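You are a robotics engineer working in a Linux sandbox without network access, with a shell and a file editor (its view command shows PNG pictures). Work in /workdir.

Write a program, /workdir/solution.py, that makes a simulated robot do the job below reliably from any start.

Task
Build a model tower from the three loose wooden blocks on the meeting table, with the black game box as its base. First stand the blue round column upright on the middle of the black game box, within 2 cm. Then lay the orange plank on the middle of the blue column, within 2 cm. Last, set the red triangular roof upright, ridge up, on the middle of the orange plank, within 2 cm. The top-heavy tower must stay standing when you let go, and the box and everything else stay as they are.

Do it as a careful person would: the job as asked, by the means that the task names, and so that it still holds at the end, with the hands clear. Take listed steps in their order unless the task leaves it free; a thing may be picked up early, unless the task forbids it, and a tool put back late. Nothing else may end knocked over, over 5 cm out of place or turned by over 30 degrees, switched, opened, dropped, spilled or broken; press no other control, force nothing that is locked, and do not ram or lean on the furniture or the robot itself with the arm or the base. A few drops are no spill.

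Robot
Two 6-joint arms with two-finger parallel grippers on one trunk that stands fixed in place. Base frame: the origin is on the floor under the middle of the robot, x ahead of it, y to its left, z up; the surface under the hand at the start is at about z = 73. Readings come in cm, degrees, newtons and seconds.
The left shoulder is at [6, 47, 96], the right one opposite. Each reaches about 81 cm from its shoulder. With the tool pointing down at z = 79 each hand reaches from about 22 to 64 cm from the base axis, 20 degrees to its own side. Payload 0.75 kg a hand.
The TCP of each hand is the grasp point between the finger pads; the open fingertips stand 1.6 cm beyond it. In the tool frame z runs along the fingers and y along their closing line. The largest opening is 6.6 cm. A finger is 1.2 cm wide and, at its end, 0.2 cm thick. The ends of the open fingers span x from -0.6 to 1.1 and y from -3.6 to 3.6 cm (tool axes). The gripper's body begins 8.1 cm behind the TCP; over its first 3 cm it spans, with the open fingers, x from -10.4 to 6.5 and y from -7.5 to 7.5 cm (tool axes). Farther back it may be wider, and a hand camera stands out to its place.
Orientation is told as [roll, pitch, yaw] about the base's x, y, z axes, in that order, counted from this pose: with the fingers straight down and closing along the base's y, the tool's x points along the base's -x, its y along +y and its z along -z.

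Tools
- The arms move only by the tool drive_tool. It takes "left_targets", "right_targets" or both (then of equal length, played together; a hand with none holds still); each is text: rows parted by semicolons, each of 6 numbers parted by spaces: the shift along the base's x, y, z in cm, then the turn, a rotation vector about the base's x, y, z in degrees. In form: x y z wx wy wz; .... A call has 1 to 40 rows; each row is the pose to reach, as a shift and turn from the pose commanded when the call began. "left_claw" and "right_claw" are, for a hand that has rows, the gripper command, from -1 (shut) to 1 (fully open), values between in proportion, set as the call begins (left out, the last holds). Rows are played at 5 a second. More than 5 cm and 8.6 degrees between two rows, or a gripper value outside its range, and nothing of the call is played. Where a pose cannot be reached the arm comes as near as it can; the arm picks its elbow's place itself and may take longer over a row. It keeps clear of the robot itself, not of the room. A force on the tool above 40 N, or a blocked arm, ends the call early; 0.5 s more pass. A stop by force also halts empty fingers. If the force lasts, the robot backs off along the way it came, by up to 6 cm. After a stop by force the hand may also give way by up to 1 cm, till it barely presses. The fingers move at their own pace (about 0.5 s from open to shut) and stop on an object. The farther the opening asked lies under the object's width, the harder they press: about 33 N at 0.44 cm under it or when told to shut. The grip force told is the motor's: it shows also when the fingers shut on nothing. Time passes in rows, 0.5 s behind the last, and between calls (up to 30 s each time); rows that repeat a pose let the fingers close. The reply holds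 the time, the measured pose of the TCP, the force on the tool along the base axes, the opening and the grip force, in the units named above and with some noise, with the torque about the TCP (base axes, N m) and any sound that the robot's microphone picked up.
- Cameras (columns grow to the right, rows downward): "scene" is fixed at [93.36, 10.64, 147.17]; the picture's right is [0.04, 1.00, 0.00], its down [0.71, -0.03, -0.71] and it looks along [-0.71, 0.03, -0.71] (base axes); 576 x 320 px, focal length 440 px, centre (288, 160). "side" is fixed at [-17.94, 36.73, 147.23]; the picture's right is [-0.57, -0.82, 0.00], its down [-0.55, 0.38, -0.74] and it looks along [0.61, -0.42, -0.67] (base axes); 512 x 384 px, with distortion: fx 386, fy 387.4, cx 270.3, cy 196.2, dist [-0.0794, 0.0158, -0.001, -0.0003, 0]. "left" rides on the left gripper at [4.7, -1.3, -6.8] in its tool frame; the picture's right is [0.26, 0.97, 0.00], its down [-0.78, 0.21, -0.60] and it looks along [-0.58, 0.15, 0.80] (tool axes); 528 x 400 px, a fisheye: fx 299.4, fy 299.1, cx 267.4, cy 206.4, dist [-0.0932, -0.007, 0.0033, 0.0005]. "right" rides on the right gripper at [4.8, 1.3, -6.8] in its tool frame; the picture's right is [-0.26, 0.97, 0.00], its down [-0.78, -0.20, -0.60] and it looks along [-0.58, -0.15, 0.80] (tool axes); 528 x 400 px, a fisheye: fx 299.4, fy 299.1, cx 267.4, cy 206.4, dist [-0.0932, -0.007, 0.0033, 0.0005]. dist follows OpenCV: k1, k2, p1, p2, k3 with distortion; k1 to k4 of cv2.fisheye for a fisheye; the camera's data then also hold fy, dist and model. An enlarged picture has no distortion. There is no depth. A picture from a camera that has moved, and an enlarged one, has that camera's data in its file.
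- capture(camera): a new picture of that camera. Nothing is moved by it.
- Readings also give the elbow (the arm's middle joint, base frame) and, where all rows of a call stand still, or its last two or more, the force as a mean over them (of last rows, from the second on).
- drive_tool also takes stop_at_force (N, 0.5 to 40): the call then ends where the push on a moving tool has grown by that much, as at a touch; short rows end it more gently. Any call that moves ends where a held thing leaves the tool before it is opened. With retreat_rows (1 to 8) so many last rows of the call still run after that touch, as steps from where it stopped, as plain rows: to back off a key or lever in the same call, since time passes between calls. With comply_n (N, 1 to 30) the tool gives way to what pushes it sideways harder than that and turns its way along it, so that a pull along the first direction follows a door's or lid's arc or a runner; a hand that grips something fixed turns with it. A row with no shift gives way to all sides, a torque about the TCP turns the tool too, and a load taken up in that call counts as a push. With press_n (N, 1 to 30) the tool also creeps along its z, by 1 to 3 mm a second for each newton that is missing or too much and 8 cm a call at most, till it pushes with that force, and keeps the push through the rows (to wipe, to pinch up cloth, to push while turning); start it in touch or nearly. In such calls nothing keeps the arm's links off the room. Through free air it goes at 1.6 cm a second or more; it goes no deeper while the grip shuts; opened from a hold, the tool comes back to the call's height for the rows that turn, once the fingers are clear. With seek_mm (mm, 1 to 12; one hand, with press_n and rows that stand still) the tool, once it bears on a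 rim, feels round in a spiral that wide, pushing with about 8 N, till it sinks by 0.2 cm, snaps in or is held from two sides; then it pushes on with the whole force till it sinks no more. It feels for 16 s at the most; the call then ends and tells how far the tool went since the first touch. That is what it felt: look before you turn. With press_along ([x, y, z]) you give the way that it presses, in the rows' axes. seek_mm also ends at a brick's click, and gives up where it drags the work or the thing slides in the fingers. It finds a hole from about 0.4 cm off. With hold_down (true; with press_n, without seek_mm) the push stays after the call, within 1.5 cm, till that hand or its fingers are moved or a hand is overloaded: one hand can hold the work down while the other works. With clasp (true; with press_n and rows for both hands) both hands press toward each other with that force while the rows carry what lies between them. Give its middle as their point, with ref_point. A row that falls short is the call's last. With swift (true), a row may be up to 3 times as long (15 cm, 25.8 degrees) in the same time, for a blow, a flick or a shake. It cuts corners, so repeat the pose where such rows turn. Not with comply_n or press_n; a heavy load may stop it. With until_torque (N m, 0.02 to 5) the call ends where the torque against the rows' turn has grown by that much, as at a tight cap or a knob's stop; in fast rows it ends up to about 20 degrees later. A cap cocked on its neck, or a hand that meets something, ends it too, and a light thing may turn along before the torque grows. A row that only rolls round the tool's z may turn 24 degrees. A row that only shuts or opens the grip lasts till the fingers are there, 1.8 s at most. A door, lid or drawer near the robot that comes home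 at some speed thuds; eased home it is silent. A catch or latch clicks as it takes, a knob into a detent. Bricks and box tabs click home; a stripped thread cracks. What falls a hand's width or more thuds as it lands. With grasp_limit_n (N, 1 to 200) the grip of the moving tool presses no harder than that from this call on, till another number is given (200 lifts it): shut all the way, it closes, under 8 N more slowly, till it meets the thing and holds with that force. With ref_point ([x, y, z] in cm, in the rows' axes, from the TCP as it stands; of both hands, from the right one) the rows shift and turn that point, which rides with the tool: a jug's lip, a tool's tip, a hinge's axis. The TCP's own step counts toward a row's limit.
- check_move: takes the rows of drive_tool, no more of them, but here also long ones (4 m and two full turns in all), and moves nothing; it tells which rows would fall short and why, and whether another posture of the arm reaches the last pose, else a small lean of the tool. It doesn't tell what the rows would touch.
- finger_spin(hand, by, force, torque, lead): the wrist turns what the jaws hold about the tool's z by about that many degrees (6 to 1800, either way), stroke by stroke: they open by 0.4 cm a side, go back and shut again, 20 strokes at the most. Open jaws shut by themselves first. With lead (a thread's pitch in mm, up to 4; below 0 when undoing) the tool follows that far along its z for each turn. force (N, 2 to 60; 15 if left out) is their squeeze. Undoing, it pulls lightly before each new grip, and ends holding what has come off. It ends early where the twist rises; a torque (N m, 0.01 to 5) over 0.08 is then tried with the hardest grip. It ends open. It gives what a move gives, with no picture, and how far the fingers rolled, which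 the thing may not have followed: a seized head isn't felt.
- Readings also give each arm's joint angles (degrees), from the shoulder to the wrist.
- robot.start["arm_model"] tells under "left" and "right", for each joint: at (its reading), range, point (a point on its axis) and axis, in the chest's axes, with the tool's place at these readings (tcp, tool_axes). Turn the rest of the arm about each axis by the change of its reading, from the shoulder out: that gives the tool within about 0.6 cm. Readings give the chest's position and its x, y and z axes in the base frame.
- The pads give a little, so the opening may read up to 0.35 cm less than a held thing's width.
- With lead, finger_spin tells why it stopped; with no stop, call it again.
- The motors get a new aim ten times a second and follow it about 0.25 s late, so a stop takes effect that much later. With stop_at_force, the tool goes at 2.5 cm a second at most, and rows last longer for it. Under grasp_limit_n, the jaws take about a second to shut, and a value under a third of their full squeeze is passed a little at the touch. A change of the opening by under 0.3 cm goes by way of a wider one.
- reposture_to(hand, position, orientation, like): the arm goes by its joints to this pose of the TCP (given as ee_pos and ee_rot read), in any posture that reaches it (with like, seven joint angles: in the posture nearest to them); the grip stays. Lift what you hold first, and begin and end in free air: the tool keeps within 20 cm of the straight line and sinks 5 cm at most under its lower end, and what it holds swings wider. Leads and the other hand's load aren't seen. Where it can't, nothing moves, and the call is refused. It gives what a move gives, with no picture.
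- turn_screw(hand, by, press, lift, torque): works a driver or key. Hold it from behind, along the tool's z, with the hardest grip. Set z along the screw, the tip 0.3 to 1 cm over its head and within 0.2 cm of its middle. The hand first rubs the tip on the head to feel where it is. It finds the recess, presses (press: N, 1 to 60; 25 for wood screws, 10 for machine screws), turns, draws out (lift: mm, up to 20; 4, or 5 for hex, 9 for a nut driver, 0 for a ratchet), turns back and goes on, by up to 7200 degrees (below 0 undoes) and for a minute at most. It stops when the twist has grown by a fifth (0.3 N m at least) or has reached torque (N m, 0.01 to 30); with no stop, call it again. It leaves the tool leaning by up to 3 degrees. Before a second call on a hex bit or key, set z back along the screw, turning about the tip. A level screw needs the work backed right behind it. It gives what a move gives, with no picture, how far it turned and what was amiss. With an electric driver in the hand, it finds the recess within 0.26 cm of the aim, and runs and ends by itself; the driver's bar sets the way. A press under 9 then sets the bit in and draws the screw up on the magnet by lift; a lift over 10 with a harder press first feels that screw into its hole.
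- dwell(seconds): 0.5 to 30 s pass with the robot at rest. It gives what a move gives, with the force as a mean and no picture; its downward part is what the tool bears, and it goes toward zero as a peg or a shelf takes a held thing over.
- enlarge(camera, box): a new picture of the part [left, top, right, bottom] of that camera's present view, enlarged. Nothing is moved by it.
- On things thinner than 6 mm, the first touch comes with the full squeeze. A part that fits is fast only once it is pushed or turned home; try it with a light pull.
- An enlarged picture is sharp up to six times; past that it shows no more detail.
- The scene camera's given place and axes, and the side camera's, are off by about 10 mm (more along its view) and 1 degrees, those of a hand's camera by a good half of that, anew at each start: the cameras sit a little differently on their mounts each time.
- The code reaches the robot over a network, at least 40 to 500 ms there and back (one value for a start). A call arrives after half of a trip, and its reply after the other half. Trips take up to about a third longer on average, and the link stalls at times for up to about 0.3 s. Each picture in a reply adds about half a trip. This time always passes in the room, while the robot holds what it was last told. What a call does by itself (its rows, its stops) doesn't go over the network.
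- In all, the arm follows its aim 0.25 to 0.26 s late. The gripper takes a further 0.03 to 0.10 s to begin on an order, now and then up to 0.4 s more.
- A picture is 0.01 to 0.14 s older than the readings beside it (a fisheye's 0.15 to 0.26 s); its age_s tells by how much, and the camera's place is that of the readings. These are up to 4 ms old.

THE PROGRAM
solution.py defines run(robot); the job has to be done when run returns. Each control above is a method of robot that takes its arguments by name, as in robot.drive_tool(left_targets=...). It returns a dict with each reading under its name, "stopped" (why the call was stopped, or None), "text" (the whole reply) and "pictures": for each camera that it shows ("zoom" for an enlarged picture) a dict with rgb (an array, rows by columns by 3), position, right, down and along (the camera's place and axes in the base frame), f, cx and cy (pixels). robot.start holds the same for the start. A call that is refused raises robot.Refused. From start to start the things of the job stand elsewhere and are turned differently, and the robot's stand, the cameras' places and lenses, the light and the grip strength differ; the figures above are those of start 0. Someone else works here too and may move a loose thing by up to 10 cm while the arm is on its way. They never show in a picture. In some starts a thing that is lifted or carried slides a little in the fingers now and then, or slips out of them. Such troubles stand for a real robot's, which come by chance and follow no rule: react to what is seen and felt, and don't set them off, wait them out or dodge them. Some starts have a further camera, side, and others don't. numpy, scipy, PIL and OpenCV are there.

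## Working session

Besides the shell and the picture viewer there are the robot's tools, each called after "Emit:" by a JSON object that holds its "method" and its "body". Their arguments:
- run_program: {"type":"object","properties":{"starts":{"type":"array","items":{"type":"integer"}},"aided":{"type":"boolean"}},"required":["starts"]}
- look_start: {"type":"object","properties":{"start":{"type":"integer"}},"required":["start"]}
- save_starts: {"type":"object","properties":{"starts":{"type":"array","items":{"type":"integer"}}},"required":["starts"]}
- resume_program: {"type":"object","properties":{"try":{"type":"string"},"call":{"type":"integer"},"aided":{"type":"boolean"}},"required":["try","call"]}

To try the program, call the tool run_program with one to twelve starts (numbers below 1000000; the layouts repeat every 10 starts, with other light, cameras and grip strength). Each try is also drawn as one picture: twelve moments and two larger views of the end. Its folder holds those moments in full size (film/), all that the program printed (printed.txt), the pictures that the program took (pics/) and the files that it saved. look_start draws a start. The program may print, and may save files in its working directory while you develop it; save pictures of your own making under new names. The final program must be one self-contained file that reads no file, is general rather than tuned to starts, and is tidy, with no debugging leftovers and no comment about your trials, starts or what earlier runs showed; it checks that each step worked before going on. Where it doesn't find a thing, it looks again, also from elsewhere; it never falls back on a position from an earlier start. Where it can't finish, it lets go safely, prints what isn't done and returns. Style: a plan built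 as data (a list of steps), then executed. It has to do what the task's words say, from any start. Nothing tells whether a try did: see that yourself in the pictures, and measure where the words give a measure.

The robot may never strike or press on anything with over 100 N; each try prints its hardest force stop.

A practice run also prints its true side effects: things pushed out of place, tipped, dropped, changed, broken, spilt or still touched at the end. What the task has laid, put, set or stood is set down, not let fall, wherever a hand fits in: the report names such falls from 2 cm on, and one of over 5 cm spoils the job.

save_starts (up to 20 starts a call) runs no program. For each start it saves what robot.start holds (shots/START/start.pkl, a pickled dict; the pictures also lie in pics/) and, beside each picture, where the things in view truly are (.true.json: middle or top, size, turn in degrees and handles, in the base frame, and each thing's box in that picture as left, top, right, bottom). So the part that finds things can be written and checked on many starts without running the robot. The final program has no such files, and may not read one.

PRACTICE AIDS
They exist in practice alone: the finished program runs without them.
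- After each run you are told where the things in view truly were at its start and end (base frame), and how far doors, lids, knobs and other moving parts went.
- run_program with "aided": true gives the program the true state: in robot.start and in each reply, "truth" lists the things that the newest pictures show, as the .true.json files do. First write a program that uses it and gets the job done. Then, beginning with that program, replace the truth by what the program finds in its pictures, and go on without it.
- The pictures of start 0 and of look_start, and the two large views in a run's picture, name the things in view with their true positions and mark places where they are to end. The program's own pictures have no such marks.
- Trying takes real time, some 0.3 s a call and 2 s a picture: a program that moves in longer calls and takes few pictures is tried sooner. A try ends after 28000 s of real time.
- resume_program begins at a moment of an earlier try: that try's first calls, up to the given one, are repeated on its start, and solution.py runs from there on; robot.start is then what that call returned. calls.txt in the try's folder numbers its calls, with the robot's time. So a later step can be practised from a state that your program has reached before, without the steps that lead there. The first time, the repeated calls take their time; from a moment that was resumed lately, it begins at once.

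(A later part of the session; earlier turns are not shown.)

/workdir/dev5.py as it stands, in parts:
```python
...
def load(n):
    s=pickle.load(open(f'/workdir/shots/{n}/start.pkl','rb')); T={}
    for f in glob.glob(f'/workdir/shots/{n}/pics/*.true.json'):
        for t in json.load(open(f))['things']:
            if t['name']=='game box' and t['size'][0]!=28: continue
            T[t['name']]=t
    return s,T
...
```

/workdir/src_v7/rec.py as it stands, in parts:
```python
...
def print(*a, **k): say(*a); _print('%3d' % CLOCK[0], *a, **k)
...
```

```bash
cd /workdir && cat src/p7_plan.py; cat src/rec.py; cat src/exp_resume.py; cat t_lead2.py; ls runs | tail -50
```

```text
# ---------------------------------------------------------------- choosing grips and paths

UNFIT = 100.0                           # the cost of anything that can't be done
RELAY_COST = 4.0                        # of putting a block down on the way and gripping it anew
AWKWARD = 16.0                          # the cost beyond which a block is rather swung round first
HOVER = 4.0                             # how high over its place a block is first held
# in the plank's frame: where a finger pushes on its end, and the point about which it then turns
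SWING = np.array([[-4.6, -0.8, 1.35], [3.1, 10.2, 0.0]])


def excess(value, fine, limit, weight):
    """A cost that grows from nothing at `fine` to `weight` at `limit`, past which it is unfit."""
    share = np.maximum((value - fine) / (limit - fine), 0)
    return weight * share ** 2 + UNFIT * (share > 1)


@dataclass
class Leg:
    """One stage of a block's way to the tower."""
    deed: str                   # to "carry" it, to "swing" it or to "tip over" it
    hand: Hand
    block: Block
    grip: np.ndarray            # the tool in the block's frame as the deed begins
    spot: np.ndarray            # a pose on the table to bring it into, if any
    cost: float
    stroke: np.ndarray = None   # the shifts through which a finger pushes it


class Planner:
    """Weighs poses of a hand by the arm's reach and by their distance from things."""

    def __init__(self, hands, poses, room):
        self.hands, self.poses, self.room = hands, poses, room
        self.unrest = 0.0               # chance in the costs, so that what has failed is tried otherwise
        self.dice = np.random.default_rng(0)
        self.bumps = []                 # poses in which a hand was stopped

    def cost(self, hand, tools, aside=None, most_danger=np.inf):
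        """The cost of each pose of the tool. `aside` is a block that the fingers are meant to reach."""
        stretch, (roll, pitch, twist, lift), forearm = posture(hand.shoulder, tools)
        cost = (excess(stretch, 53.5, MOST_STRETCH, 4.3) + excess(stretch, 58.3, MOST_STRETCH, 6)
                + excess(stretch, 32, 26, 2) + excess(lift, 15, 9.2, 5) + excess(abs(roll), 45, 100, 2)
                + excess(pitch, 30, 14, 2) + excess(pitch, 105, 120, 2) + excess(abs(twist), 40, 168, 0.8))
        chosen = cost < UNFIT
        tools = tools[chosen]
        fingers, body = apply(tools, OPEN_FINGERS), apply(tools, HAND_BODY)
        extra = excess(self._gap(body, aside), 3.5, 0.8, 2) + excess(self._gap(fingers, aside), 1.3, 0.1, 4)
        for bump in self.bumps:
            extra += excess(norm(body - apply(bump, HAND_BODY)).max(-1), 9, -1, 10)
        danger = self.room.danger_at(np.concatenate([fingers[..., ::5, :], body], -2)).max(-1)
        extra += 12 * danger ** 1.5 + UNFIT * (danger > most_danger)
        extra += 3 * self.room.danger_at(forearm[chosen]).max(-1) ** 1.5
        cost[chosen] += extra
        return cost

    def _gap(self, points, aside=None):
        gap = points[..., 2].min(-1) - TABLE_Z + 0.5        # the fingertips may just reach the table
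        for block, frame in self.poses.items():
            if block is not aside:
                gap = np.minimum(gap, block.gap(frame, points).min(-1))
        return gap

    def approach_cost(self, hand, tools, block, putting):
        """The cost of taking a block at each pose of the tool, or of putting it down there."""
        cost = np.full(tools.shape[:-2], 3 * UNFIT)
        lean = tilt_of(-tools[..., :3, 2])
        possible = (lean < 56) & (abs(tools[..., 2, 1]) < 0.2)
        tools = tools[possible]
        stages = [tools, tools @ STAND_OFF] + [moved(tools, HOVER * UP)] * putting
        costs = np.array([self.cost(hand, stage, block, 0.85) for stage in stages])
        cost[possible] = 0.6 * costs[0] + 0.4 * costs.max(0) + 0.6 * (lean[possible] / 45) ** 4
        return cost

    def places(self, block, base):
        """The poses of a block on the middle of its base, and the cost of each."""
        middle = apply(self.poses[base], [0, 0, base.height])
        yaws = np.arange(0, 360, 10.0)
        frames = pose(middle, rot(np.outer(yaws + bearing(self.poses[base][:3, 0]), UP)))
        cost = 1.0 * np.sin(np.radians(yaws)) ** 2 * (base is PLANK)
        return (frames @ block.flips[:, None]).reshape(-1, 4, 4), np.tile(cost, len(block.flips))

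    @staticmethod
    def grips(block):
        """Grips across the block's width at every lean, and their costs; square and central is best."""
        skews = [0] if block.round else [0, -12, 12, -22, 22, -32, 32]
        grips, costs = [], []
        for (along, height), skew, lean in product(block.pinches, skews, np.arange(-180, 180, 7.5)):
            if skew == 0 or abs(lean) < 56:
                slant = np.sin(np.radians(2 * lean))        # leaning fingers need more room
                pinch = [along, 0.6 * slant * np.sin(np.radians(skew)), height + 0.2 * abs(slant)]
                grips.append(hand_pose(pinch, skew, lean))
                costs.append(0.8 * along + 0.4 * (skew != 0) + abs(skew) / 9)
        return np.array(grips), np.array(costs)

    def next_leg(self, block, base):
        """The best next thing to do with a block to get it onto its base; with no base, out of the way."""
        legs = self._nudges(block) if block.on_side(self.poses[block]) else self._carries(block, base)
        if block is PLANK and all(leg.cost > AWKWARD for leg in legs):
            legs += self._swings(block)
        if not any(leg.cost < UNFIT for leg in legs):
            raise Trouble(f"neither hand can get at the {block.name} and take it to its place")
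        return min(legs, key=lambda leg: leg.cost)

    def _carries(self, block, base):
        """The carry to the tower; and those to spots of the table, if that may make the rest much easier."""
        grips, grip_cost = self.grips(block)
        takes = self._costs(block, self.poses[block], grips, False) + grip_cost
        legs, puts = [], np.zeros((len(self.hands), len(grips)))
        if base:
            frames, frame_cost = self.places(block, base)
            puts = np.array([self.approach_cost(hand, frames[:, None] @ grips, block, True)
                             for hand in self.hands])
            puts = (puts + frame_cost[:, None]).min(1) + 1.5 * abs(apply(grips, PINCH)[:, 0])
            legs.append(self._leg("carry", block, grips, takes + puts[:, None]))
        if takes.min() < UNFIT and all(leg.cost > RELAY_COST + 1 for leg in legs):
            for spot, tilts in self._table_poses(block):
                level = self._costs(block, spot, grips, True).min(1)
                onward = (level + grip_cost + puts).min() + RELAY_COST
                legs.append(self._leg("carry", block, grips, takes + level[:, None] + onward, spot))
                for tilt in tilts:
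                    tilted = block.tilted(spot, tilt)
                    there = self._costs(block, tilted, grips, True).min(1) + abs(tilt) / 10
                    legs.append(self._leg("carry", block, grips, takes + there[:, None] + onward, tilted))
                    puts = np.minimum(puts, there + onward)
        return legs

    def _swings(self, block):
        """The ways to turn a flat block so that it can be gripped: an open finger pushes one end round."""
        frame, (grips, grip_cost) = self.poses[block], self.grips(block)
        stances = list(product((25, 35, 50), (1, -1), (0, 15, 30, 38, 45, 52)))
        legs = []
        for end, sense, angle in product((0, 180), (-1, 1), (24, 32, 40)) if frame[2, 2] > 0.9 else ():
            finger, pivot = SWING * [1, sense, 1] @ rot(end * UP).T
            turns = pose(pivot, rot(np.outer(range(-4, angle + 1, 4), sense * UP))) @ pose(-pivot)
            way, points = frame @ turns[1:], apply(turns, finger)
            gap = min(other.gap(there, apply(way, block.cores)).min()
                      for other, there in self.poses.items() if other is not block)
            if gap > 0 and self.room.on_table(apply(way[-1], block.corners)).all():
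                stroke = (points - points[0]) @ frame[:3, :3].T
                touches = np.array([pose(points[0], rot((end - sense * slant) * UP))
                                    @ hand_pose([FULLY_OPEN / 2, 0, 0], 90 * sense * flip, lean * flip)
                                    for slant, flip, lean in stances])
                tools = np.array([moved(frame @ touches, shift) for shift in stroke[::2]])
                costs = np.array([self.approach_cost(hand, tools, block, False) for hand in self.hands])
                costs = costs.max(1) + [slant < 30 for slant, *_ in stances] + excess(gap, 3, 0, 2)
                costs += (self._costs(block, way[-1], grips, False) + grip_cost).min() + RELAY_COST
                leg = self._leg("swing", block, touches, costs[:, None], way[-1])
                legs.append(replace(leg, stroke=stroke))
        return legs

    def _nudges(self, block):
        """Where an open finger stands ready to push a block that lies on its side over onto its foot."""
        beside = pose([0, 1.2, block.height + 0.8 - FULLY_OPEN / 2], rot([-90, 0, 0]))
        grips = beside @ [hand_pose(np.zeros(3), *turn) for turn in product((0, 180), range(-45, 46, 15))]
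        return [self._leg("tip over", block, grips, self._costs(block, self.poses[block], grips, False))]

    def _costs(self, block, frame, grips, putting):
        """The costs by hand, by pose that looks like this one, and by grip."""
        tools = block.alike(frame)[:, None] @ grips
        return np.array([self.approach_cost(hand, tools, block, putting) for hand in self.hands])

    def _leg(self, deed, block, grips, costs, spot=None):
        costs = self._stirred(costs)
        side, source, choice = np.unravel_index(np.argmin(costs), costs.shape)
        grip = block.alike(np.eye(4))[source] @ grips[choice]
        return Leg(deed, self.hands[side], block, grip, spot, costs.min())

    def _table_poses(self, block):
        """Poses to put a block down in on the way, each with the tilts from which it may settle into it.

        A tumbled block may have to be turned farther than a wrist allows in one go.
        """
        frame = self.poses[block]
        spots = self.room.spots({other: there for other, there in self.poses.items() if other is not block})
        reach = np.max([norm(spots - hand.shoulder) for hand in self.hands], 0)
        spots = spots[np.argsort(reach + 0.3 * norm(spots - frame[:3, 3]))[:60]]
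        yaws = [0] if block.round else range(0, 180, 30)
        if abs(frame[2, 2]) > 0.9:
            return [(block.resting(0, spot, yaw), []) for spot in spots[::2] for yaw in yaws]
        tilts = [] if block.round else [-60, -40, 40, 60]
        return [(block.resting(rest, spot, yaw), [] if rest else tilts)
                for rest in (0, 1) for spot in spots[::6] for yaw in (range(0, 360, 45) if rest else yaws)]

    def aside(self, block, near):
        """Steady poses for a block that is only to be put down on the table, and the cost of each."""
        choices = product(range(len(block.rests)), self.room.spots(self.poses)[::3], range(0, 360, 30))
        frames = np.array([block.resting(*choice) for choice in choices]).reshape(-1, 4, 4)
        frames = frames[apply(frames, block.middle)[:, 2] < TABLE_Z + 3]
        cost = 0.05 * norm(frames[:, :2, 3] - near[:2]) + 5.0 * (frames[:, 2, 2] < 0.9)
        return (frames @ block.flips[:, None]).reshape(-1, 4, 4), np.tile(cost, len(block.flips))

    def best_place(self, hand, frames, frame_cost=0.0):
        """Of the poses for the block in the hand, the handiest; None if none can be reached."""
        tools = frames @ inverse(hand.hold)
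        yaw = wrap(bearing(tools[:, :3, 1]) - bearing(hand.pose[:3, 1]))
        cost = self.approach_cost(hand, tools, hand.load, True) + frame_cost + 0.3 * abs(yaw) / 180
        return frames[np.argmin(self._stirred(cost))] if np.any(cost < UNFIT) else None

    def vantage(self, hand, base, tool):
        """A pose beside this one from which the hand's camera sees a base past the held block."""
        side = unit(tool[:3, 1] * [1, 1, 0])
        stands = np.array([moved(tool, across * side + ahead * np.cross(side, UP))
                           for across in (-9, -6, 6, 9) for ahead in (-3, 0, 3, 6)])
        view, shown = copy(hand.last_view), []
        for view.carrier in stands:
            shown.append(base.looks(view, self.poses[base])[0])
        way = norm(stands[:, :3, 3] - hand.pose[:3, 3])
        return stands[np.argmin(self._stirred(self.cost(hand, stands) - 4 * np.array(shown) + 0.03 * way))]

    def _stirred(self, cost):
        return cost + self.unrest * self.dice.random(cost.shape)

    def route(self, hand, goal):
        """The best path to a pose: up or back, across at some height, straight or in a bow, and down."""
        start, shares = hand.pose, np.linspace(0, 1, 25)
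        side = np.cross(UP, unit(goal[:3, 3] - start[:3, 3]))
        heights = np.arange(min(apply(start, PINCH)[2], apply(goal, PINCH)[2]), 104, 2.5)
        paths = []
        for back, spin, anchor in product((0, 6), (0, 360, -360), (PINCH, WRIST)):
            direct = blend(start @ pose(-back * UP), goal, shares, anchor, spin)
            if abs(np.diff(posture(hand.shoulder, direct)[1][2])).max() > 180:
                continue
            for bow, height in product((0, -7, 7, -14, 14), heights if len(heights) else [0]):
                across = direct.copy()
                across[:, :3, 3] += bow * np.outer(np.sin(np.pi * shares), side)
                across[:, 2, 3] += np.maximum(0, height - apply(across, PINCH)[:, 2])
                across = within_reach(hand.shoulder, across, MOST_STRETCH - 1.5)
                paths.append(np.concatenate([blend(start, direct[0], [0, 0.5]),
                                             blend(direct[0], across[0], [0, 0.33, 0.67]),
                                             across, blend(across[-1], goal, [0.33, 0.67, 1])]))
        if not paths:
            raise Trouble(f"the {hand.side} wrist can't turn that far")
        paths = np.array(paths)
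        cost = self.cost(hand, paths)
        front = apply(paths, [PINCH + [0, 3.5, 0.5], PINCH + [0, -3.5, 0.5]])
        if hand.load:
            front = apply(paths @ hand.hold, hand.load.cores[::len(hand.load.cores) // 30])
            cost += 12 * self.room.danger_at(front).max(-1) ** 1.5
        cost += excess(self._gap(front), 3.5, -0.5, 8)
        travelled = np.cumsum(norm(np.diff(apply(paths, [PINCH, WRIST]), axis=1)).mean(-1), -1)
        steps = np.diff(travelled, prepend=0)
        set_out = np.logical_or.accumulate(cost[:, 1:] < UNFIT, -1) & (travelled > 3) | (travelled > 10)
        amid = set_out & (travelled < travelled[:, -1:] - 3)
        total = 0.04 * np.sum((cost[:, 1:] + 0.6) * steps, -1) + 0.3 * np.max(cost[:, 1:] * amid, -1)
        best = np.argmin(total)
        if np.max(cost[best, 1:] * amid[best]) >= UNFIT:
            raise Trouble(f"there is no free path for the {hand.side} hand")
        return paths[best]




# ================================================================ development recorder
import pickle, time, traceback, sys
np.set_printoptions(precision=2, suppress=True, linewidth=200)
LOG = []; TRUTH = {}; CLOCK = [0]; LAST = {}
NAMES = {'toy column': COLUMN, 'toy plank': PLANK, 'toy roof': ROOF, 'game box': BOX}
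class Rec:
    def __init__(s, r): s._r = r; s.start = r.start; s.Refused = r.Refused
    def __getattr__(s, k):
        f = getattr(s._r, k)
        def g(**a):
            rep = f(**a); CLOCK[0] += 1
            LOG.append(('call', k, a, rep if k == 'capture' else {n: v for n, v in rep.items() if n != 'pictures'}))
            if 'truth' in rep and k == 'capture':
                TRUTH.clear(); TRUTH.update({NAMES[t['name']]: t for t in rep['truth'] if t['name'] in NAMES and (t['name'] != 'game box' or t['size'][0] == 28)})
            if k != 'capture' and rep.get('pictures'): LAST['pics'] = LAST.get('pics', 0) + 1
            if k == 'drive_tool' and (rep.get('sound') or 'heard' in rep['text']): say('   sound', rep.get('sound'), [l for l in rep['text'].split('\n') if 'heard' in l])
            return rep
        return g
DBG = []
def say(*a): DBG.append(' '.join(map(str, ('%3d' % CLOCK[0], *a))))
_print = print
def print(*a, **k): say(*a); _print('%3d' % CLOCK[0], *a, **k)
def _desc(h, t):
    st, an, _ = posture(h.shoulder, t); yaw = bearing(t[:3, 1]) - 90; lean = np.degrees(np.arcsin(t[:3, 2] @ rot([0, 0, yaw])[:, 0]))
    return f'{apply(t, PINCH).round(1)} yaw {wrap(yaw):.0f} lean {lean:.0f} d {st:.1f} q {np.round(an)}'
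def _cmp(sc, block, frame):
    if block not in TRUTH: return ''
    t = TRUTH[block]; c = apply(frame, (block.low + block.high) / 2)
    if BOX in TRUTH:
        b = TRUTH[BOX]; c = apply(pose([*b['centre'][:2], 77], rot([0, 0, b['yaw']])) @ inverse(sc.poses[BOX]), c)
    return f"err{'' if BOX in TRUTH else '(abs)'} {c - t['centre']} tilt {tilt_of(frame[:3, 2]):.1f}/{t['tilt']}"
def wrapm(cls, name, after):
    f = getattr(cls, name)
    def g(self, *a, **k):
        r = f(self, *a, **k); after(self, r, *a, **k); return r
    setattr(cls, name, g)
_fit = fit
def fit(view, shape, *a, **k):
    r = _fit(view, shape, *a, **k); LAST.setdefault(type(shape).__name__, []).append((r.found, r.sought)); return r
_sight = sight
def sight(*a):
    r = _sight(*a); LAST.setdefault('sight', []).append(r); return r
_look = Scene.look
def look(sc, hand):
    for k in ('Lid', 'Centred', 'sight', 'Block'): LAST[k] = []
    st = dict(side=hand.side, errors=(hand.errors.values, hand.errors.covariance), mount=hand.mount, load=hand.load and hand.load.name, hold=hand.hold, poses={b.name: p for b, p in sc.poses.items()})
    try: r = _look(sc, hand)
    finally:
        st.update(reading=hand.reading, opening=hand.opening, after=hand.pose, doubt=hand.doubt, hold2=hand.hold); LOG.append(('look', st))
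    e = hand.errors.step(hand.reading); roll = e[3:] @ hand.reading[:3, 2]
    say(f'   look {hand.side[0]} lid', ' '.join('%d/%d' % x for x in LAST['Lid'][:3]) + '.' * len(LAST['Lid'][3:]), f'roll {roll:.1f} off {e[:3].round(1)} {(e[3:] - roll * hand.reading[:3, 2]).round(1)} sd {np.trace(hand.doubt[:2, :2]) ** .5:.2f}',
        f'load {[round(float(a / max(b, 1)), 2) for a, b in LAST["Centred"][:2]]} max {max(a / max(b, 1) for a, b in LAST["Centred"]):.2f} of {len(LAST["Centred"])} w {hand.opening:.2f} mid {apply(hand.hold, hand.load.middle)} ' + _cmp(sc, hand.load, hand.pose @ hand.hold) if hand.load else '')
    return r
Scene.look = look
def _insp(sc, r, hand, block):
    s = max(LAST['sight'], key=lambda s: s.credit); LOG.append(('inspect', block.name, s.pose, s.view.carrier, s.credit))
    say(f'     inspect {block.name} {r} credit {s.credit:.2f} shown {s.shown:.2f} pinch {apply(inverse(s.pose) @ hand.pose, PINCH)}', _cmp(sc, block, s.pose))
wrapm(Scene, 'inspect', _insp)
wrapm(Scene, 'survey', lambda sc, r, *a: (LOG.append(('survey', {b.name: p for b, p in sc.poses.items()}, sc.cameras, [(h.pose, h.mount, h.opening) for h in sc.hands])), say('survey', {b.name[-6:]: (p[:3, 3].round(1).tolist(), round(bearing(p[:3, 0])), round(tilt_of(p[:3, 2]))) for b, p in sc.poses.items() if b is not PLATE}, 'cpu', round(time.process_time()))))
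wrapm(Planner, 'next_leg', lambda pl, leg, *a: say(f'LEG {leg.deed} {leg.block.name} {leg.hand.side} cost {leg.cost:.1f} along {abs(apply(leg.grip, PINCH)[0]):.0f} skew {0 if leg.block.round else wrap(bearing(leg.grip[:3, 1]) - 90, 180):.0f}', _desc(leg.hand, pl.poses[leg.block] @ leg.grip), '' if leg.spot is None else f'RELAY {leg.spot[:2, 3]}'))
wrapm(Planner, 'best_place', lambda pl, f, hand, *a: say('  place', None if f is None else _desc(hand, f @ inverse(hand.hold))))
wrapm(Planner, 'vantage', lambda pl, f, hand, base, tool: say('  vantage', (f - tool)[:3, 3]))
wrapm(Planner, 'route', lambda pl, p, hand, goal: (LOG.append(('route', hand.side, p)), say(f'  route {hand.side[0]} worst {pl.cost(hand, p[3:-2]).max():.1f} top {apply(p, PINCH)[:, 2].max():.0f}')))
wrapm(Hand, 'ease', lambda h, r, goal, *a, **k: say('     eased, miss', step_between(h.pose, goal).round(2)))
wrapm(Hand, 'shut', lambda h, r: say('   shut', h.opening))
_td = Hand.touch_down
def td(h, gap, *a):
    p = h.pose; r = _td(h, gap, *a); say(f'   touch_down {r} gap {gap:.2f} moved', step_between(p, h.pose)); return r
Hand.touch_down = td
wrapm(Builder, 'put', lambda b, r, *a: say('  PUT', [round(float(b.scene.offset(s.block, s.base)), 2) for s in PLAN]))
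_run = run
def run(robot):
    LOG.append(('start', robot.start))
    try: _run(Rec(robot))
    except Exception: traceback.print_exc(file=sys.stdout)
    finally:
        say('cpu', round(time.process_time()), 'extra pics', LAST.get('pics'))
        pickle.dump(LOG, open('log.pkl', 'wb')); open('dbg.txt', 'w').write('\n'.join(DBG) + '\n')

# ================================================================ practice: begin in the middle of an earlier try
def resumed(robot):
    start = dict(robot.dwell(seconds=0.5)); start['pictures'] = {}
    for name in ('scene', 'side', 'left', 'right'):
        try: start['pictures'][name] = robot.capture(camera=name)['pictures'][name]
        except Exception as e: say('no camera', name)
    robot.start = start
    _plain(robot)
_plain = _run; _run = resumed
_dr = Hand._drive
def dr(h, rows, claw=None):
    r0 = h.reading
    try: _dr(h, rows, claw)
    finally: say('       drive', len(rows), np.asarray(rows[-1]), 'went', step_between(r0, h.reading), 'lead', h.lead, LOG[-1][3].get(h.side + '_ft_force'), LOG[-1][3].get(h.side + '_joint angles'))
Hand._drive = dr
import pickle,glob,sys,numpy as np
from solution import *
import builtins; print=builtins.print
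np.set_printoptions(precision=2,suppress=True,linewidth=200)
A=[]
for f in sorted(glob.glob('runs/*/log.pkl')):
    if int(f.split('/')[1][:3])<19 or '035' in f or '036' in f: continue
    try: L=pickle.load(open(f,'rb'))
    except Exception: continue
    st=L[0][1]; cmd={s:np.array(st[s+'_ee_pos'],float) for s in('left','right')}; reset={s:0 for s in cmd}; R=[]
    for e in L:
        if e[0]=='call' and e[1]=='drive_tool':
            s='left' if 'left_targets' in e[2] else 'right'
            rows=np.array([r.split() for r in e[2][s+'_targets'].split(';')],float)
            cmd[s]=cmd[s]+rows[-1,:3]; p=np.array(e[3][s+'_ee_pos'])
            if e[3]['stopped'] or 'out of reach' in e[3]['text'] or 'press_n' in e[2]: cmd[s]=p.copy(); reset[s]=1
            ease=len(rows)<=3 and np.linalg.norm(rows[-1,:3])<2.6 and abs(rows[-1,3:]).sum()>0
            R.append([*(cmd[s]-p),*e[3][s+'_ft_force'],reset[s],ease])
    R=np.array(R); A.append(R)
    for k in(0,1):
        r=R[(R[:,6]==k)&(R[:,7]==1)]
        if len(r): print(f.split('/')[1],'after-reset' if k else 'plain      ',len(r),'xy %.2f z %.2f..%.2f  Fxy %.1f Fz %.1f..%.1f'%(np.hypot(r[:,0],r[:,1]).max(),r[:,2].min(),r[:,2].max(),np.hypot(r[:,3],r[:,4]).max(),r[:,5].min(),r[:,5].max()), ' all z max %.2f'%R[R[:,6]==k,2].max())
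026_start129
027_start130
027_start131
027_start132
027_start133
027_start134
027_start135
027_start136
027_start137
027_start138
027_start139
029_start133
029_start137
030_start122
030_start130
030_start133
030_start137
031_start140
031_start141
031_start142
031_start143
031_start144
031_start145
031_start146
031_start147
031_start148
031_start149
032_start150
032_start151
032_start152
032_start153
032_start154
032_start155
032_start156
032_start157
032_start158
032_start159
033_start160
033_start161
033_start162
033_start163
033_start164
033_start165
033_start166
033_start167
033_start168
033_start169
034_start167
035_start167
036_start167
```

```bash
cd /workdir && cat > /tmp/t_stop.py <<'E'
import pickle,glob,sys,numpy as np
np.set_printoptions(precision=2,suppress=True,linewidth=200)
for f in sorted(glob.glob('runs/*/log.pkl')):
    try: L=pickle.load(open(f,'rb'))
    except Exception: continue
    for e in L:
        if e[0]=='call' and e[1]=='drive_tool' and (e[3]['stopped'] or 'out of reach' in e[3]['text']):
            s='left' if 'left_targets' in e[2] else 'right'
            print(f.split('/')[1], len(e[2][s+'_targets'].split(';')), repr(e[3]['stopped']), '|', e[3]['text'].split('\n')[0][:260])
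E
python /tmp/t_stop.py | tail -50; cat runs/033_start167/printed.txt; sed -n 90,130p runs/033_start167/calls.txt | cut -c1-220
```

```text
007_start3 19 'stopped in row 14 (left hand): the held thing left the tool; the commanded pose is now the measured one' | clock: 352.9
010_start42 14 'stopped in row 12 (right hand): the held thing left the tool; the commanded pose is now the measured one' | clock: 262.6
010_start42 15 'stopped in row 15 (right hand): the held thing left the tool; the commanded pose is now the measured one' | clock: 314.0
010_start42 24 'stopped in row 13 (right hand): the held thing left the tool; the commanded pose is now the measured one' | clock: 364.5
010_start47 5 'stopped in row 1 (left hand): the force on the tool passed its limit at 40 N (the readings are from after the stop); the commanded pose is now the measured one' | clock: 112.0
013_start63 23 'stopped in row 13 (left hand): the held thing left the tool; the commanded pose is now the measured one' | clock: 113.4
014_start12 24 'stopped in row 10 (left hand): the held thing left the tool; the commanded pose is now the measured one' | clock: 267.2
014_start69 24 'stopped in row 18 (right hand): the held thing left the tool; the commanded pose is now the measured one' | clock: 236.9
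018_start106 12 None | clock: 185.2
018_start106 26 None | clock: 186.3
018_start106 1 None | clock: 219.0
018_start106 1 None | clock: 220.0
018_start106 1 None | clock: 221.1
018_start106 1 None | clock: 222.1
018_start106 2 None | clock: 225.8
018_start106 2 None | clock: 226.9
018_start106 3 None | clock: 228.2
018_start106 2 None | clock: 229.2
018_start106 2 None | clock: 230.2
018_start106 2 None | clock: 231.2
018_start106 1 None | clock: 234.0
018_start106 2 None | clock: 235.0
018_start106 2 None | clock: 236.0
018_start106 2 None | clock: 237.0
018_start106 2 None | clock: 238.0
018_start106 1 None | clock: 240.9
018_start106 2 None | clock: 241.9
018_start106 2 None | clock: 242.9
018_start106 2 None | clock: 243.8
018_start106 2 None | clock: 244.8
018_start106 12 None | clock: 248.4
018_start106 2 None | clock: 294.2
018_start106 2 None | clock: 295.3
018_start106 3 None | clock: 296.3
018_start106 4 None | clock: 297.3
018_start106 5 None | clock: 298.3
018_start106 6 None | clock: 299.3
018_start106 6 None | clock: 300.3
021_start82 1 'stopped in row 1 (left hand): the force on the tool passed its limit at 40 N (the readings are from after the stop); the commanded pose is now the measured one' | clock: 112.6
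022_start89 1 'stopped in row 1 (left hand): the force on the tool passed its limit at 40 N (the readings are from after the stop); the commanded pose is now the measured one' | clock: 107.7
022_start89 2 'stopped in row 2 (left hand): the force on the tool passed its limit at 40 N (the readings are from after the stop); the commanded pose is now the measured one' | clock: 143.5
022_start89 1 'stopped in row 1 (left hand): the force on the tool passed its limit at 40 N (the readings are from after the stop); the commanded pose is now the measured one' | clock: 180.1
022_start89 1 'stopped in row 1 (left hand): the force on the tool passed its limit at 44 N (the readings are from after the stop); the commanded pose is now the measured one' | clock: 219.0
022_start89 1 'stopped in row 1 (left hand): the force on the tool passed its limit at 40 N (the readings are from after the stop); the commanded pose is now the measured one' | clock: 258.4
022_start89 2 'stopped in row 2 (left hand): the force on the tool passed its limit at 40 N (the readings are from after the stop); the commanded pose is now the measured one' | clock: 295.4
022_start89 1 'stopped in row 1 (left hand): the force on the tool passed its limit at 42 N (the readings are from after the stop); the commanded pose is now the measured one' | clock: 332.6
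024_start96 24 'stopped in row 24 (right hand): the held thing left the tool; the commanded pose is now the measured one' | clock: 224.3
029_start137 18 None | clock: 25.9
030_start130 19 'stopped in row 11 (left hand): the held thing left the tool; the commanded pose is now the measured one' | clock: 155.2
030_start137 22 'stopped in row 8 (left hand): the held thing left the tool; the commanded pose is now the measured one' | clock: 111.0
Trouble: the blue column is not where it was seen.
Trouble: the orange plank is no longer between the fingers.
Trouble: the left arm was stopped: it lags by more than the joints' friction explains.
Trouble: the left arm was stopped: it lags by more than the joints' friction explains.
Trouble: the left arm was stopped: it lags by more than the joints' friction explains.
Trouble: the left arm was stopped: it lags by more than the joints' friction explains.
Trouble: the red roof could not be brought onto its place.
Trouble: the red roof could not be brought onto its place.
Trouble: the red roof could not be brought onto its place.
90 137.8 s drive_tool
91 138.9 s dwell
92 139.1 s capture
93 141.1 s drive_tool
94 142.3 s dwell
95 142.4 s capture
96 148.5 s drive_tool
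97 151.6 s drive_tool
98 156.1 s drive_tool
99 156.3 s capture
100 156.5 s capture
101 157.7 s dwell
102 157.9 s capture
103 159.3 s dwell
104 159.4 s capture
105 180.2 s drive_tool
106 181.4 s dwell
107 181.6 s capture
108 182.7 s drive_tool
109 183.7 s drive_tool
110 187.5 s drive_tool
111 187.6 s capture
112 187.9 s capture
113 189.1 s dwell
114 189.3 s capture
115 190.5 s dwell
116 190.7 s capture
117 196.2 s drive_tool
118 197.4 s dwell
119 197.5 s capture
120 198.8 s drive_tool
121 199.8 s drive_tool
122 203.7 s drive_tool
123 203.9 s capture
124 204.1 s capture
125 205.3 s dwell
126 205.5 s capture
127 206.7 s dwell
128 206.9 s capture
129 212.3 s drive_tool
130 213.5 s dwell
```

```bash
cd /workdir && python t_lead2.py 2>&1 | grep -E "after-reset|start96|start130|start137"; for d in 034 035 036; do echo == $d; ls runs/${d}_start167; cat runs/${d}_start167/printed.txt; done; head -60 runs/036_start167/dbg.txt | cut -c1-260
```

```text
021_start82 after-reset 1 xy 0.00 z 0.00..0.00  Fxy 18.8 Fz 0.9..0.9  all z max 0.00
022_start89 after-reset 134 xy 3.74 z -5.71..0.00  Fxy 22.5 Fz -1.5..37.0  all z max 1.95
024_start96 plain       57 xy 0.71 z -0.85..1.10  Fxy 28.0 Fz 0.3..6.6  all z max 3.39
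024_start96 after-reset 16 xy 0.50 z -0.48..0.46  Fxy 14.6 Fz 3.6..6.1  all z max 2.78
030_start130 plain       73 xy 1.00 z -0.99..2.04  Fxy 29.3 Fz -8.8..6.5  all z max 2.54
030_start130 after-reset 23 xy 0.54 z -0.97..1.43  Fxy 25.7 Fz -1.7..5.4  all z max 2.33
030_start137 plain       30 xy 0.68 z -0.53..1.26  Fxy 21.8 Fz -0.4..6.6  all z max 3.03
030_start137 after-reset 39 xy 0.94 z -0.43..2.27  Fxy 26.8 Fz -7.8..6.8  all z max 3.37
== 034
calls.txt
dbg.txt
film
film.png
log.pkl
pics
printed.txt
solution.py
== 035
calls.txt
dbg.txt
film
film.png
log.pkl
pics
printed.txt
solution.py
Traceback (most recent call last):
  File "solution.py", line 1873, in run
    try: _run(Rec(robot))
         ~~~~^^^^^^^^^^^^
  File "solution.py", line 1790, in run
    builder = Builder(robot, PLAN)
  File "solution.py", line 1560, in __init__
    self.scene.survey(robot.start["pictures"])
    ~~~~~~~~~~~~~~~~~^^^^^^^^^^^^^^^^^^^^^^^^^
  File "solution.py", line 1834, in g
    r = f(self, *a, **k); after(self, r, *a, **k); return r
  File "solution.py", line 1399, in survey
    picture = pictures[hand.side] if pictures else hand.capture()
              ~~~~~~~~^^^^^^^^^^^
KeyError: 'left'
== 036
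calls.txt
dbg.txt
film
film.png
log.pkl
pics
printed.txt
solution.py
  5 survey {'me box': ([50.8, 4.4, 77.0], 14, 0), 'd roof': ([20.2, -3.3, 73.0], 47, 0), ' plank': ([40.8, 17.4, 75.0], 13, 90), 'column': ([50.9, 4.6, 77.0], 0, 0)} cpu 24
  5 LEG tip over orange plank left cost 0.0 along 0 skew 0 [40.7 17.9 76.2] yaw 13 lean -15 d 49.0 q [-12.  65. -41.  37.] 
  5   route r worst 0.0 top 104
  6        drive 2 [-0.24  0.09 -0.72 -0.84 -1.53  0.31] went [-0.24  0.16 -0.76 -1.07 -0.84  0.28] lead [-0.   -0.07  0.04  0.24 -0.7   0.03] [10.2, 3.9, 4.9] [26.0, -26.3, 0.0, 119.1, 1.2, 87.4, -29.3]
  6   route l worst 0.0 top 105
  7        drive 14 [ 15.39 -19.73 -19.08   9.34  15.92  67.59] went [ 15.04 -19.34 -19.09  10.32  14.71  67.4 ] lead [ 0.35 -0.39  0.01 -1.36  0.42  0.42] [-14.4, 9.2, -0.1] [34.3, 34.2, 0.0, 77.4, 10.4, 81.1, 45.0]
  9    look l lid 92/95 92/95 90/95. roll 1.3 off [-0.5 -0.4 -0. ] [-0.2 -1.   0.1] sd 0.41 
  9      inspect orange plank True credit 0.92 shown 1.00 pinch [-0.37 11.19 -0.41] err [ 0.32  0.19 -0.  ] tilt 90.0/90
 10        drive 2 [ 0.05  0.03 -1.   -0.2  -0.04  0.02] went [ 0.12 -0.24 -0.6  -0.56 -0.14  0.06] lead [ 0.28 -0.12 -0.39 -0.99  0.52  0.38] [1.6, -0.7, 6.0] [34.3, 35.0, 0.0, 77.3, 10.8, 79.9, 44.7]
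 11        drive 2 [-0.03  0.29 -1.4   0.17  0.06 -0.04] went [-0.17  0.37 -1.42 -0.   -0.   -0.1 ] lead [ 0.42 -0.2  -0.38 -0.83  0.58  0.44] [2.0, -2.4, 6.1] [34.1, 35.5, 0.0, 79.3, 10.8, 77.5, 43.9]
 12        drive 1 [ 0.18 -0.06 -0.98 -0.03  0.02  0.06] went [ 0.1  -0.01 -1.04  0.05  0.22 -0.03] lead [ 0.49 -0.25 -0.32 -0.9   0.38  0.53] [-1.9, 0.9, 4.6] [34.0, 36.7, 0.0, 79.4, 10.9, 76.5, 43.6]
 13        drive 1 [ 0.12 -0.03 -0.94 -0.27 -0.23  0.09] went [ 0.12 -0.04 -0.95  0.    0.    0.1 ] lead [ 0.49 -0.24 -0.3  -1.18  0.15  0.53] [-3.3, 2.3, 4.2] [34.0, 37.8, 0.0, 79.4, 10.9, 75.4, 43.4]
 14        drive 1 [ 0.04  0.03 -0.99 -0.47 -0.26  0.  ] went [ 0.11 -0.17 -0.84 -0.63 -0.26  0.39] lead [ 0.42 -0.03 -0.45 -1.02  0.15  0.13] [2.6, -1.9, 4.1] [33.9, 38.5, 0.0, 79.9, 11.5, 73.7, 43.2]
 15        drive 2 [-0.03  0.23 -1.14 -0.04 -0.05 -0.39] went [-0.09  0.25 -1.2  -0.21 -0.36 -0.62] lead [ 0.48 -0.06 -0.4  -0.85  0.47  0.36] [1.7, -1.6, 5.3] [33.7, 39.1, 0.0, 81.2, 11.5, 71.5, 42.0]
 16        drive 1 [ 0.1  -0.   -0.94 -0.03  0.28  0.23] went [-0.14  0.2  -1.11  0.52  0.74  0.01] lead [ 0.71 -0.26 -0.23 -1.39  0.    0.59] [-9.4, 7.0, 4.4] [33.6, 40.5, 0.0, 81.2, 11.5, 71.1, 41.8]
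 17        drive 1 [ 0.23 -0.21  0.17 -0.54 -0.46  0.21] went [ 0.23 -0.12 -0.01 -0.33 -0.28  0.31] lead [ 0.71 -0.35 -0.05 -1.6  -0.17  0.48] [-13.5, 9.0, 3.9] [33.5, 40.6, 0.0, 81.0, 11.7, 70.7, 41.8]
 18        drive 1 [-0.01 -0.09  0.18 -0.21 -0.17 -0.11] went [ 0.04 -0.08 -0.01 -0.28 -0.07 -0.02] lead [ 0.67 -0.37  0.14 -1.54 -0.27  0.39] [-4.2, 3.5, 2.7] [33.5, 40.6, 0.0, 81.0, 11.8, 70.6, 41.8]
 19        drive 1 [-0.05 -0.01  0.19  0.07 -0.1  -0.1 ] went [ 0.   -0.01 -0.01  0.    0.    0.  ] lead [ 0.62 -0.37  0.33 -1.46 -0.37  0.29] [-5.1, 3.7, 0.5] [33.5, 40.6, 0.0, 81.0, 11.9, 70.6, 41.8]
 19      eased, miss [-0.05 -0.01  0.2   0.07 -0.1  -0.1 ]
 21    look l lid  roll 1.3 off [-0.4 -0.4 -0. ] [-0.2 -1.1  0.1] sd 0.58 
 21      inspect orange plank True credit 0.78 shown 1.00 pinch [-0.26  3.81 -0.52] err [0.54 0.21 0.  ] tilt 90.0/90
 22        drive 1 [ 0.09  0.02 -0.88  0.03  0.03  0.1 ] went [ 0.18 -0.1  -0.22 -0.28 -0.48 -0.09] lead [ 0.53 -0.25 -0.33 -1.15  0.14  0.48] [-1.7, 0.8, 5.1] [33.5, 40.8, 0.0, 80.9, 11.9, 69.8, 41.5]
 23        drive 2 [-0.01  0.12 -1.53  0.34  0.54  0.28] went [-0.04  0.05 -1.51  0.23  0.26  0.12] lead [ 0.55 -0.18 -0.35 -1.04  0.41  0.65] [-0.5, 0.1, 5.1] [33.5, 42.6, 0.0, 81.0, 11.9, 68.4, 41.3]
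 24        drive 1 [ 0.1   0.08 -0.9   0.14  0.31  0.25] went [-0.06  0.29 -1.07  0.3   0.79  0.36] lead [ 0.72 -0.39 -0.17 -1.2  -0.08  0.55] [-10.2, 7.2, 5.8] [33.2, 43.9, 0.0, 80.9, 12.2, 67.9, 41.1]
 25        drive 1 [ 0.16 -0.21  0.17 -0.16 -0.48 -0.12] went [ 0.28 -0.18  0.07 -0.21 -0.36 -0.02] lead [ 0.59 -0.42 -0.08 -1.15 -0.19  0.44] [-11.1, 7.1, 3.6] [33.2, 44.1, 0.0, 80.3, 12.1, 68.0, 41.1]
 26        drive 1 [-0.13 -0.04  0.09  0.05 -0.12 -0.11] went [ 0.01  0.   -0.01  0.    0.    0.  ] lead [ 0.45 -0.46  0.03 -1.1  -0.31  0.32] [-3.2, 2.8, 3.6] [33.2, 44.1, 0.0, 80.3, 12.1, 68.0, 41.1]
 27        drive 1 [-0.14 -0.04  0.1   0.05 -0.12 -0.12] went [-0.21 -0.13 -0.11  0.12 -0.07 -0.13] lead [ 0.52 -0.37  0.24 -1.16 -0.36  0.33] [7.7, -4.6, 0.5] [33.5, 44.1, 0.0, 80.5, 12.1, 67.7, 41.3]
 27      eased, miss [ 0.06  0.09  0.22 -0.06 -0.04  0.  ]
 29    look l lid  roll 1.1 off [-0.5 -0.4 -0.2] [-0.3 -1.3  0.2] sd 0.59 
 29      inspect orange plank True credit 0.90 shown 1.00 pinch [-0.09  0.87 -0.43] err [0.53 0.21 0.  ] tilt 90.0/90
 30        drive 3 [-1.42  4.26  3.25  1.08  0.37 -0.33] went [-1.69  4.26  2.19  1.73  1.36 -0.01] lead [ 0.79 -0.37  1.3  -1.81 -1.34  0.01] [15.1, -9.3, -5.5] [30.6, 37.1, 0.0, 89.8, 10.6, 68.1, 39.2]
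 31        drive 4 [-0.02  0.24  8.79  1.81  1.34 -0.01] went [ 0.11  0.35  8.48  1.87  1.52 -0.5 ] lead [ 0.66 -0.48  1.61 -1.87 -1.52  0.5 ] [1.3, 0.6, -8.4] [30.5, 30.0, 0.0, 84.2, 9.0, 82.7, 41.8]
 31   route l worst 0.0 top 101
 32        drive 11 [-15.5   15.38  14.84 -10.08 -14.54 -67.38] went [-14.6   14.81  16.31 -12.54 -14.74 -67.  ] lead [-0.23  0.09  0.14 -0.1   0.08 -0.07] [8.9, -5.4, 3.9] [24.2, -25.6, 0.0, 118.5, 0.4, 88.6, -29.9]
 38 survey {'me box': ([50.8, 4.4, 77.0], 14, 0), 'd roof': ([20.2, -3.3, 73.0], 47, 0), ' plank': ([40.1, 18.8, 73.0], 19, 0), 'column': ([50.9, 4.6, 77.0], 0, 0)} cpu 38
 38 LEG carry orange plank left cost 0.8 along 0 skew 0 [40.1 18.8 74.1] yaw 19 lean 22 d 40.8 q [ 37.  36. -97.  45.] 
 38   route l worst 0.2 top 103
 39        drive 14 [ 10.79 -20.4  -20.24  -4.28 -23.61  72.34] went [ 10.05 -19.86 -19.84  -3.13 -24.4   71.93] lead [ 0.51 -0.45 -0.25 -1.41 -0.1   0.01] [-7.0, 10.6, 1.0] [54.2, 21.2, 0.0, 108.0, -28.0, 50.6, 90.8]
 41    look l lid 21/32 21/32 30/37. roll 0.8 off [-1.5 -1.4  0. ] [-2.3 -1.8 -1.2] sd 1.09 
 41      inspect orange plank True credit 0.98 shown 1.00 pinch [-6.22 -0.72 10.37] err [-0.18  0.15 -0.  ] tilt 0.0/0
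 42        drive 2 [ 0.67  0.26 -0.71 -0.   -0.04 -0.48] went [ 0.65  0.22 -0.6   0.21 -0.35 -0.26] lead [ 0.53 -0.41 -0.36 -1.62  0.22 -0.21] [-3.9, 4.0, 5.5] [53.5, 22.5, 0.0, 107.6, -29.2, 49.6, 90.9]
 43        drive 2 [ 0.64  0.25 -0.8  -0.34  0.37 -0.73] went [ 0.7   0.2  -0.81 -0.59  0.34 -0.39] lead [ 0.47 -0.35 -0.35 -1.37  0.27 -0.55] [-3.5, 3.7, 4.2] [52.2, 23.5, 0.0, 107.6, -29.0, 47.7, 89.8]
 44        drive 1 [ 0.56  0.27 -0.68  0.12  0.09 -0.87] went [ 0.5   0.25 -0.66  0.3   0.3  -0.95] lead [ 0.53 -0.34 -0.37 -1.54  0.08 -0.46] [-3.5, 3.7, 4.6] [51.3, 24.4, 0.0, 107.6, -29.3, 46.4, 88.5]
 45        drive 2 [ 0.68  0.23 -0.71 -0.31 -0.15 -0.43] went [ 0.65  0.13 -0.74 -0.6  -0.28 -0.45] lead [ 0.55 -0.23 -0.34 -1.25  0.22 -0.44] [-2.4, 1.9, 5.1] [50.4, 25.5, 0.0, 107.5, -30.0, 44.5, 88.2]
 46        drive 1 [ 0.65  0.32 -0.66  0.16  0.18 -0.49] went [ 0.53  0.53 -0.81  0.64  0.49 -0.91] lead [ 0.67 -0.44 -0.19 -1.73 -0.07 -0.01] [-7.9, 7.5, 4.4] [49.3, 26.6, 0.0, 107.5, -30.2, 43.6, 86.7]
 47        drive 1 [ 0.73  0.   -0.54 -0.61 -0.25 -0.1 ] went [ 0.68  0.09 -0.55 -0.87 -0.34  0.14] lead [ 0.72 -0.53 -0.18 -1.46  0.02 -0.25] [-8.3, 8.7, 5.0] [48.4, 27.5, 0.0, 107.3, -30.6, 41.8, 86.8]
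 48        drive 1 [ 0.68  0.13 -0.68  0.13  0.15 -0.75] went [ 0.55  0.08 -0.68  0.13  0.24 -0.63] lead [ 0.85 -0.48 -0.18 -1.46 -0.05 -0.37] [-8.7, 7.7, 5.3] [47.6, 28.8, 0.0, 106.6, -30.7, 41.0, 85.7]
 49        drive 2 [ 0.75  0.27 -0.69 -0.13 -0.04 -0.63] went [ 0.85  0.28 -0.67 -0.05  0.19 -0.4 ] lead [ 0.75 -0.49 -0.2  -1.54 -0.27 -0.59] [-7.1, 6.2, 5.7] [46.4, 30.1, 0.0, 105.9, -30.9, 39.9, 84.5]
 50        drive 1 [ 0.53  0.21 -0.71 -0.21 -0.18 -0.73] went [ 0.53  0.13 -0.63 -0.4  -0.31 -1.08] lead [ 0.75 -0.41 -0.28 -1.34 -0.12 -0.25] [-6.5, 5.2, 5.4] [45.6, 31.0, 0.0, 105.8, -31.6, 38.1, 83.7]
 50      eased, miss [-0.04  0.04 -0.06  0.07  0.2   0.31]
 52    look l lid  roll 0.3 off [-1.5 -1.1  0.2] [-1.4 -2.1 -0.8] sd 0.66 
 52      inspect orange plank True credit 0.96 shown 1.00 pinch [-0.19 -0.16  4.02] err [0.12 0.35 0.  ] tilt 0.0/0
 53        drive 1 [ 0.06  0.08 -0.97  0.13 -0.09  0.26] went [ 0.15  0.   -0.85  0.03 -0.51 -0.04] lead [ 0.66 -0.32 -0.4  -1.24  0.29  0.03] [-5.1, 3.5, 5.2] [45.5, 32.5, 0.0, 105.8, -33.1, 36.7, 85.3]
 54        drive 2 [-0.06  0.14 -1.08  0.13  0.39  0.52] went [-0.13  0.28 -1.13  0.31  0.69  0.68] lead [ 0.74 -0.47 -0.35 -1.42 -0.02 -0.11] [-8.2, 6.5, 6.7] [45.3, 34.0, 0.0, 105.7, -33.5, 36.2, 86.3]
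 55        drive 1 [ 0.1  -0.09 -0.91 -0.16 -0.33  0.06] went [ 0.06 -0.06 -0.93 -0.16 -0.14 -0.07] lead [ 0.78 -0.5  -0.33 -1.43 -0.21  0.01] [-6.0, 4.7, 6.6] [45.3, 35.4, 0.0, 105.5, -34.5, 35.1, 87.6]
 55      eased, miss [ 0.   -0.06  0.04 -0.12 -0.12  0.11]
 57    look l lid  roll 0.2 off [-1.4 -1.1  0.2] [-1.5 -1.9 -0.8] sd 0.59 
 57      inspect orange plank True credit 1.00 shown 1.00 pinch [-0.04 -0.07  1.07] err [0.23 0.39 0.  ] tilt 0.0/0
 58        drive 5 [0. 0. 0. 0. 0. 0.] went [ 0.02 -0.01 -0.04 -0.02  0.1  -0.  ] lead [ 0.76 -0.49 -0.29 -1.4  -0.31  0.01] [-8.0, 7.0, 4.9] [45.3, 35.5, 0.0, 105.4, -34.8, 34.7, 87.9]
 58    shut 3.9
```

```bash
cd /workdir && cat > /tmp/t_r.py <<'E'
import pickle,numpy as np
L=pickle.load(open('runs/036_start167/log.pkl','rb'))
st=L[0][1]
print(st.keys())
print(st.get('text'))
print(st.get('stopped'))
for e in L[1:3]:
    if e[0]=='call': print(e[1], e[3].get('text'))
E
python /tmp/t_r.py; head -5 runs/036_start167/calls.txt; wc -l runs/036_start167/calls.txt
```

```text
dict_keys(['stopped', 'text', 'clock', 'left_ee_pos', 'left_ee_rot', 'left_ft_force', 'left_wrist_torque', 'left_grip_width', 'left_gripper_force', 'left_joint angles', 'left_elbow', 'right_ee_pos', 'right_ee_rot', 'right_ft_force', 'right_wrist_torque', 'right_grip_width', 'right_gripper_force', 'right_joint angles', 'right_elbow', 'chest position', 'chest axes', 'taken', 'truth', 'pictures', 'arm_model'])
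taken
None
dwell clock: 160.7
left_ee_pos: [26.47, 37.82, 106.31]
left_ee_rot: [-2.0, -0.5, -54.7]
left_ft_force: [8.5, -2.6, 2.3]
left_mean force: [8.93, -3.15, 2.03]
left_wrist_torque: [-0.13, -0.25, 0.05]
left_grip_width: 6.6
left_gripper_force: 0.1
left_joint angles: [22.5, -25.1, 0.0, 114.0, 1.9, 91.8, -32.2]
left_elbow: [-0.79, 49.81, 125.71]
right_ee_pos: [25.78, -37.15, 104.87]
right_ee_rot: [2.4, -0.9, 54.9]
right_ft_force: [0.9, -0.3, 0.4]
right_mean force: [0.37, 0.43, 0.22]
right_wrist_torque: [-0.01, 0.02, -0.02]
right_grip_width: 6.6
right_gripper_force: 0.0
right_joint angles: [24.2, -25.9, 0.0, 117.4, 2.5, 89.1, -30.8]
right_elbow: [-1.1, -50.19, 125.6]
chest position: [0.01, -0.01, 96.01]
chest axes: [[1.0, 0.0, 0.0], [0.0, 1.0, 0.0], [0.0, 0.0, 1.0]]
capture taken
1 34.0 s drive_tool
2 38.3 s drive_tool
3 39.4 s dwell
4 39.6 s capture
5 40.5 s drive_tool
243 runs/036_start167/calls.txt
```

```bash
cd /workdir && cat > solution.py <<'E'
def run(robot):
    print(robot.start.get("stopped"))
    print(robot.start.get("text"))
    for _ in range(2):
        reply = robot.dwell(seconds=0.5)
        print({k: reply[k] for k in ("clock", "left_ee_pos", "left_ee_rot", "left_ft_force", "left_grip_width")})
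E
```

```text
(no output)
```

Emit:
{"method": "resume_program", "body": {"try": "033_start167", "call": 96}}

```text
start 167: the program ran to its end; ended at 151 s after 2 calls; force stops 0; side effects: block was dropped, not set down; picture: runs/037_start167/film.png
truly, at the start (base frame, cm): toy column middle [50.3, 32.6, 75.5], turned 63.0 degrees; game box middle [51.8, 4.6, 75.0], turned 14.0 degrees; toy plank middle [42.6, 33.4, 74.0], turned -135.0 degrees; toy roof middle [21.5, -3.0, 74.7], turned -135.0 degrees; torn carton front flap middle [54.7, 61.5, 96.6], turned to 100.0 degrees (shut 0.0, open 130.0); bag of wetsuits middle [72.7, 52.0, 91.3], turned -118.0 degrees; torn carton middle [72.7, 52.0, 83.0], turned -118.0 degrees
truly, at the end (base frame, cm): toy column middle [51.6, 4.6, 79.5], turned 97.0 degrees; game box middle [51.8, 4.6, 75.0], turned 14.0 degrees; toy plank middle [41.8, 16.6, 75.0], turned 13.0 degrees; toy roof middle [21.5, -3.0, 74.7], turned -135.0 degrees; torn carton middle [72.7, 52.0, 83.0], turned -118.0 degrees; bag of wetsuits middle [72.7, 52.0, 91.3], turned -118.0 degrees; snorkel middle [94.7, 9.7, 74.2], turned 152.0 degrees; swim fin middle [84.8, 38.9, 108.4], turned -52.0 degrees
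truly, parts that move: torn carton front flap turns from 0 (shut) to 130 (open) degrees: 100 at the start, 100 to 100 on the way, 100 at the end
stopped in row 22 (left hand): the held thing left the tool; the commanded pose is now the measured one
clock: 148.5
left_ee_pos: [52.53, 17.56, 87.41]
left_ee_rot: [-0.4, -18.1, -26.8]
left_ft_force: [18.7, -10.9, -2.6]
left_wrist_torque: [0.15, 0.34, 0.01]
left_grip_width: 0.0
left_gripper_force: 21.9
left_joint angles: [32.9, 32.7, 0.0, 80.1, -2.0, 49.2, 7.0]
left_elbow: [23.81, 35.51, 118.01]
right_ee_pos: [25.78, -37.15, 104.87]
right_ee_rot: [2.4, -0.9, 54.9]
right_ft_force: [0.5, -0.2, 0.0]
right_wrist_torque: [0.01, 0.02, 0.0]
right_grip_width: 6.6
right_gripper_force: 0.0
right_joint angles: [24.2, -25.9, 0.0, 117.4, 2.5, 89.1, -30.8]
right_elbow: [-1.1, -50.19, 125.6]
left joints allow a turn about the tool's z of: [180.0, -160.0]
chest position: [0.01, -0.01, 96.01]
chest axes: [[1.0, 0.0, 0.0], [0.0, 1.0, 0.0], [0.0, 0.0, 1.0]]
stopped in row 22 (left hand): the held thing left the tool; the commanded pose is now the measured one
{'clock': 149.6, 'left_ee_pos': [52.49, 17.59, 87.46], 'left_ee_rot': [-0.3, -18.2, -26.8], 'left_ft_force': [12.7, -8.6, -5.3], 'left_grip_width': 0.0}
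{'clock': 150.7, 'left_ee_pos': [52.48, 17.58, 87.47], 'left_ee_rot': [-0.3, -18.2, -26.8], 'left_ft_force': [12.7, -7.9, -5.0], 'left_grip_width': 0.0}
```

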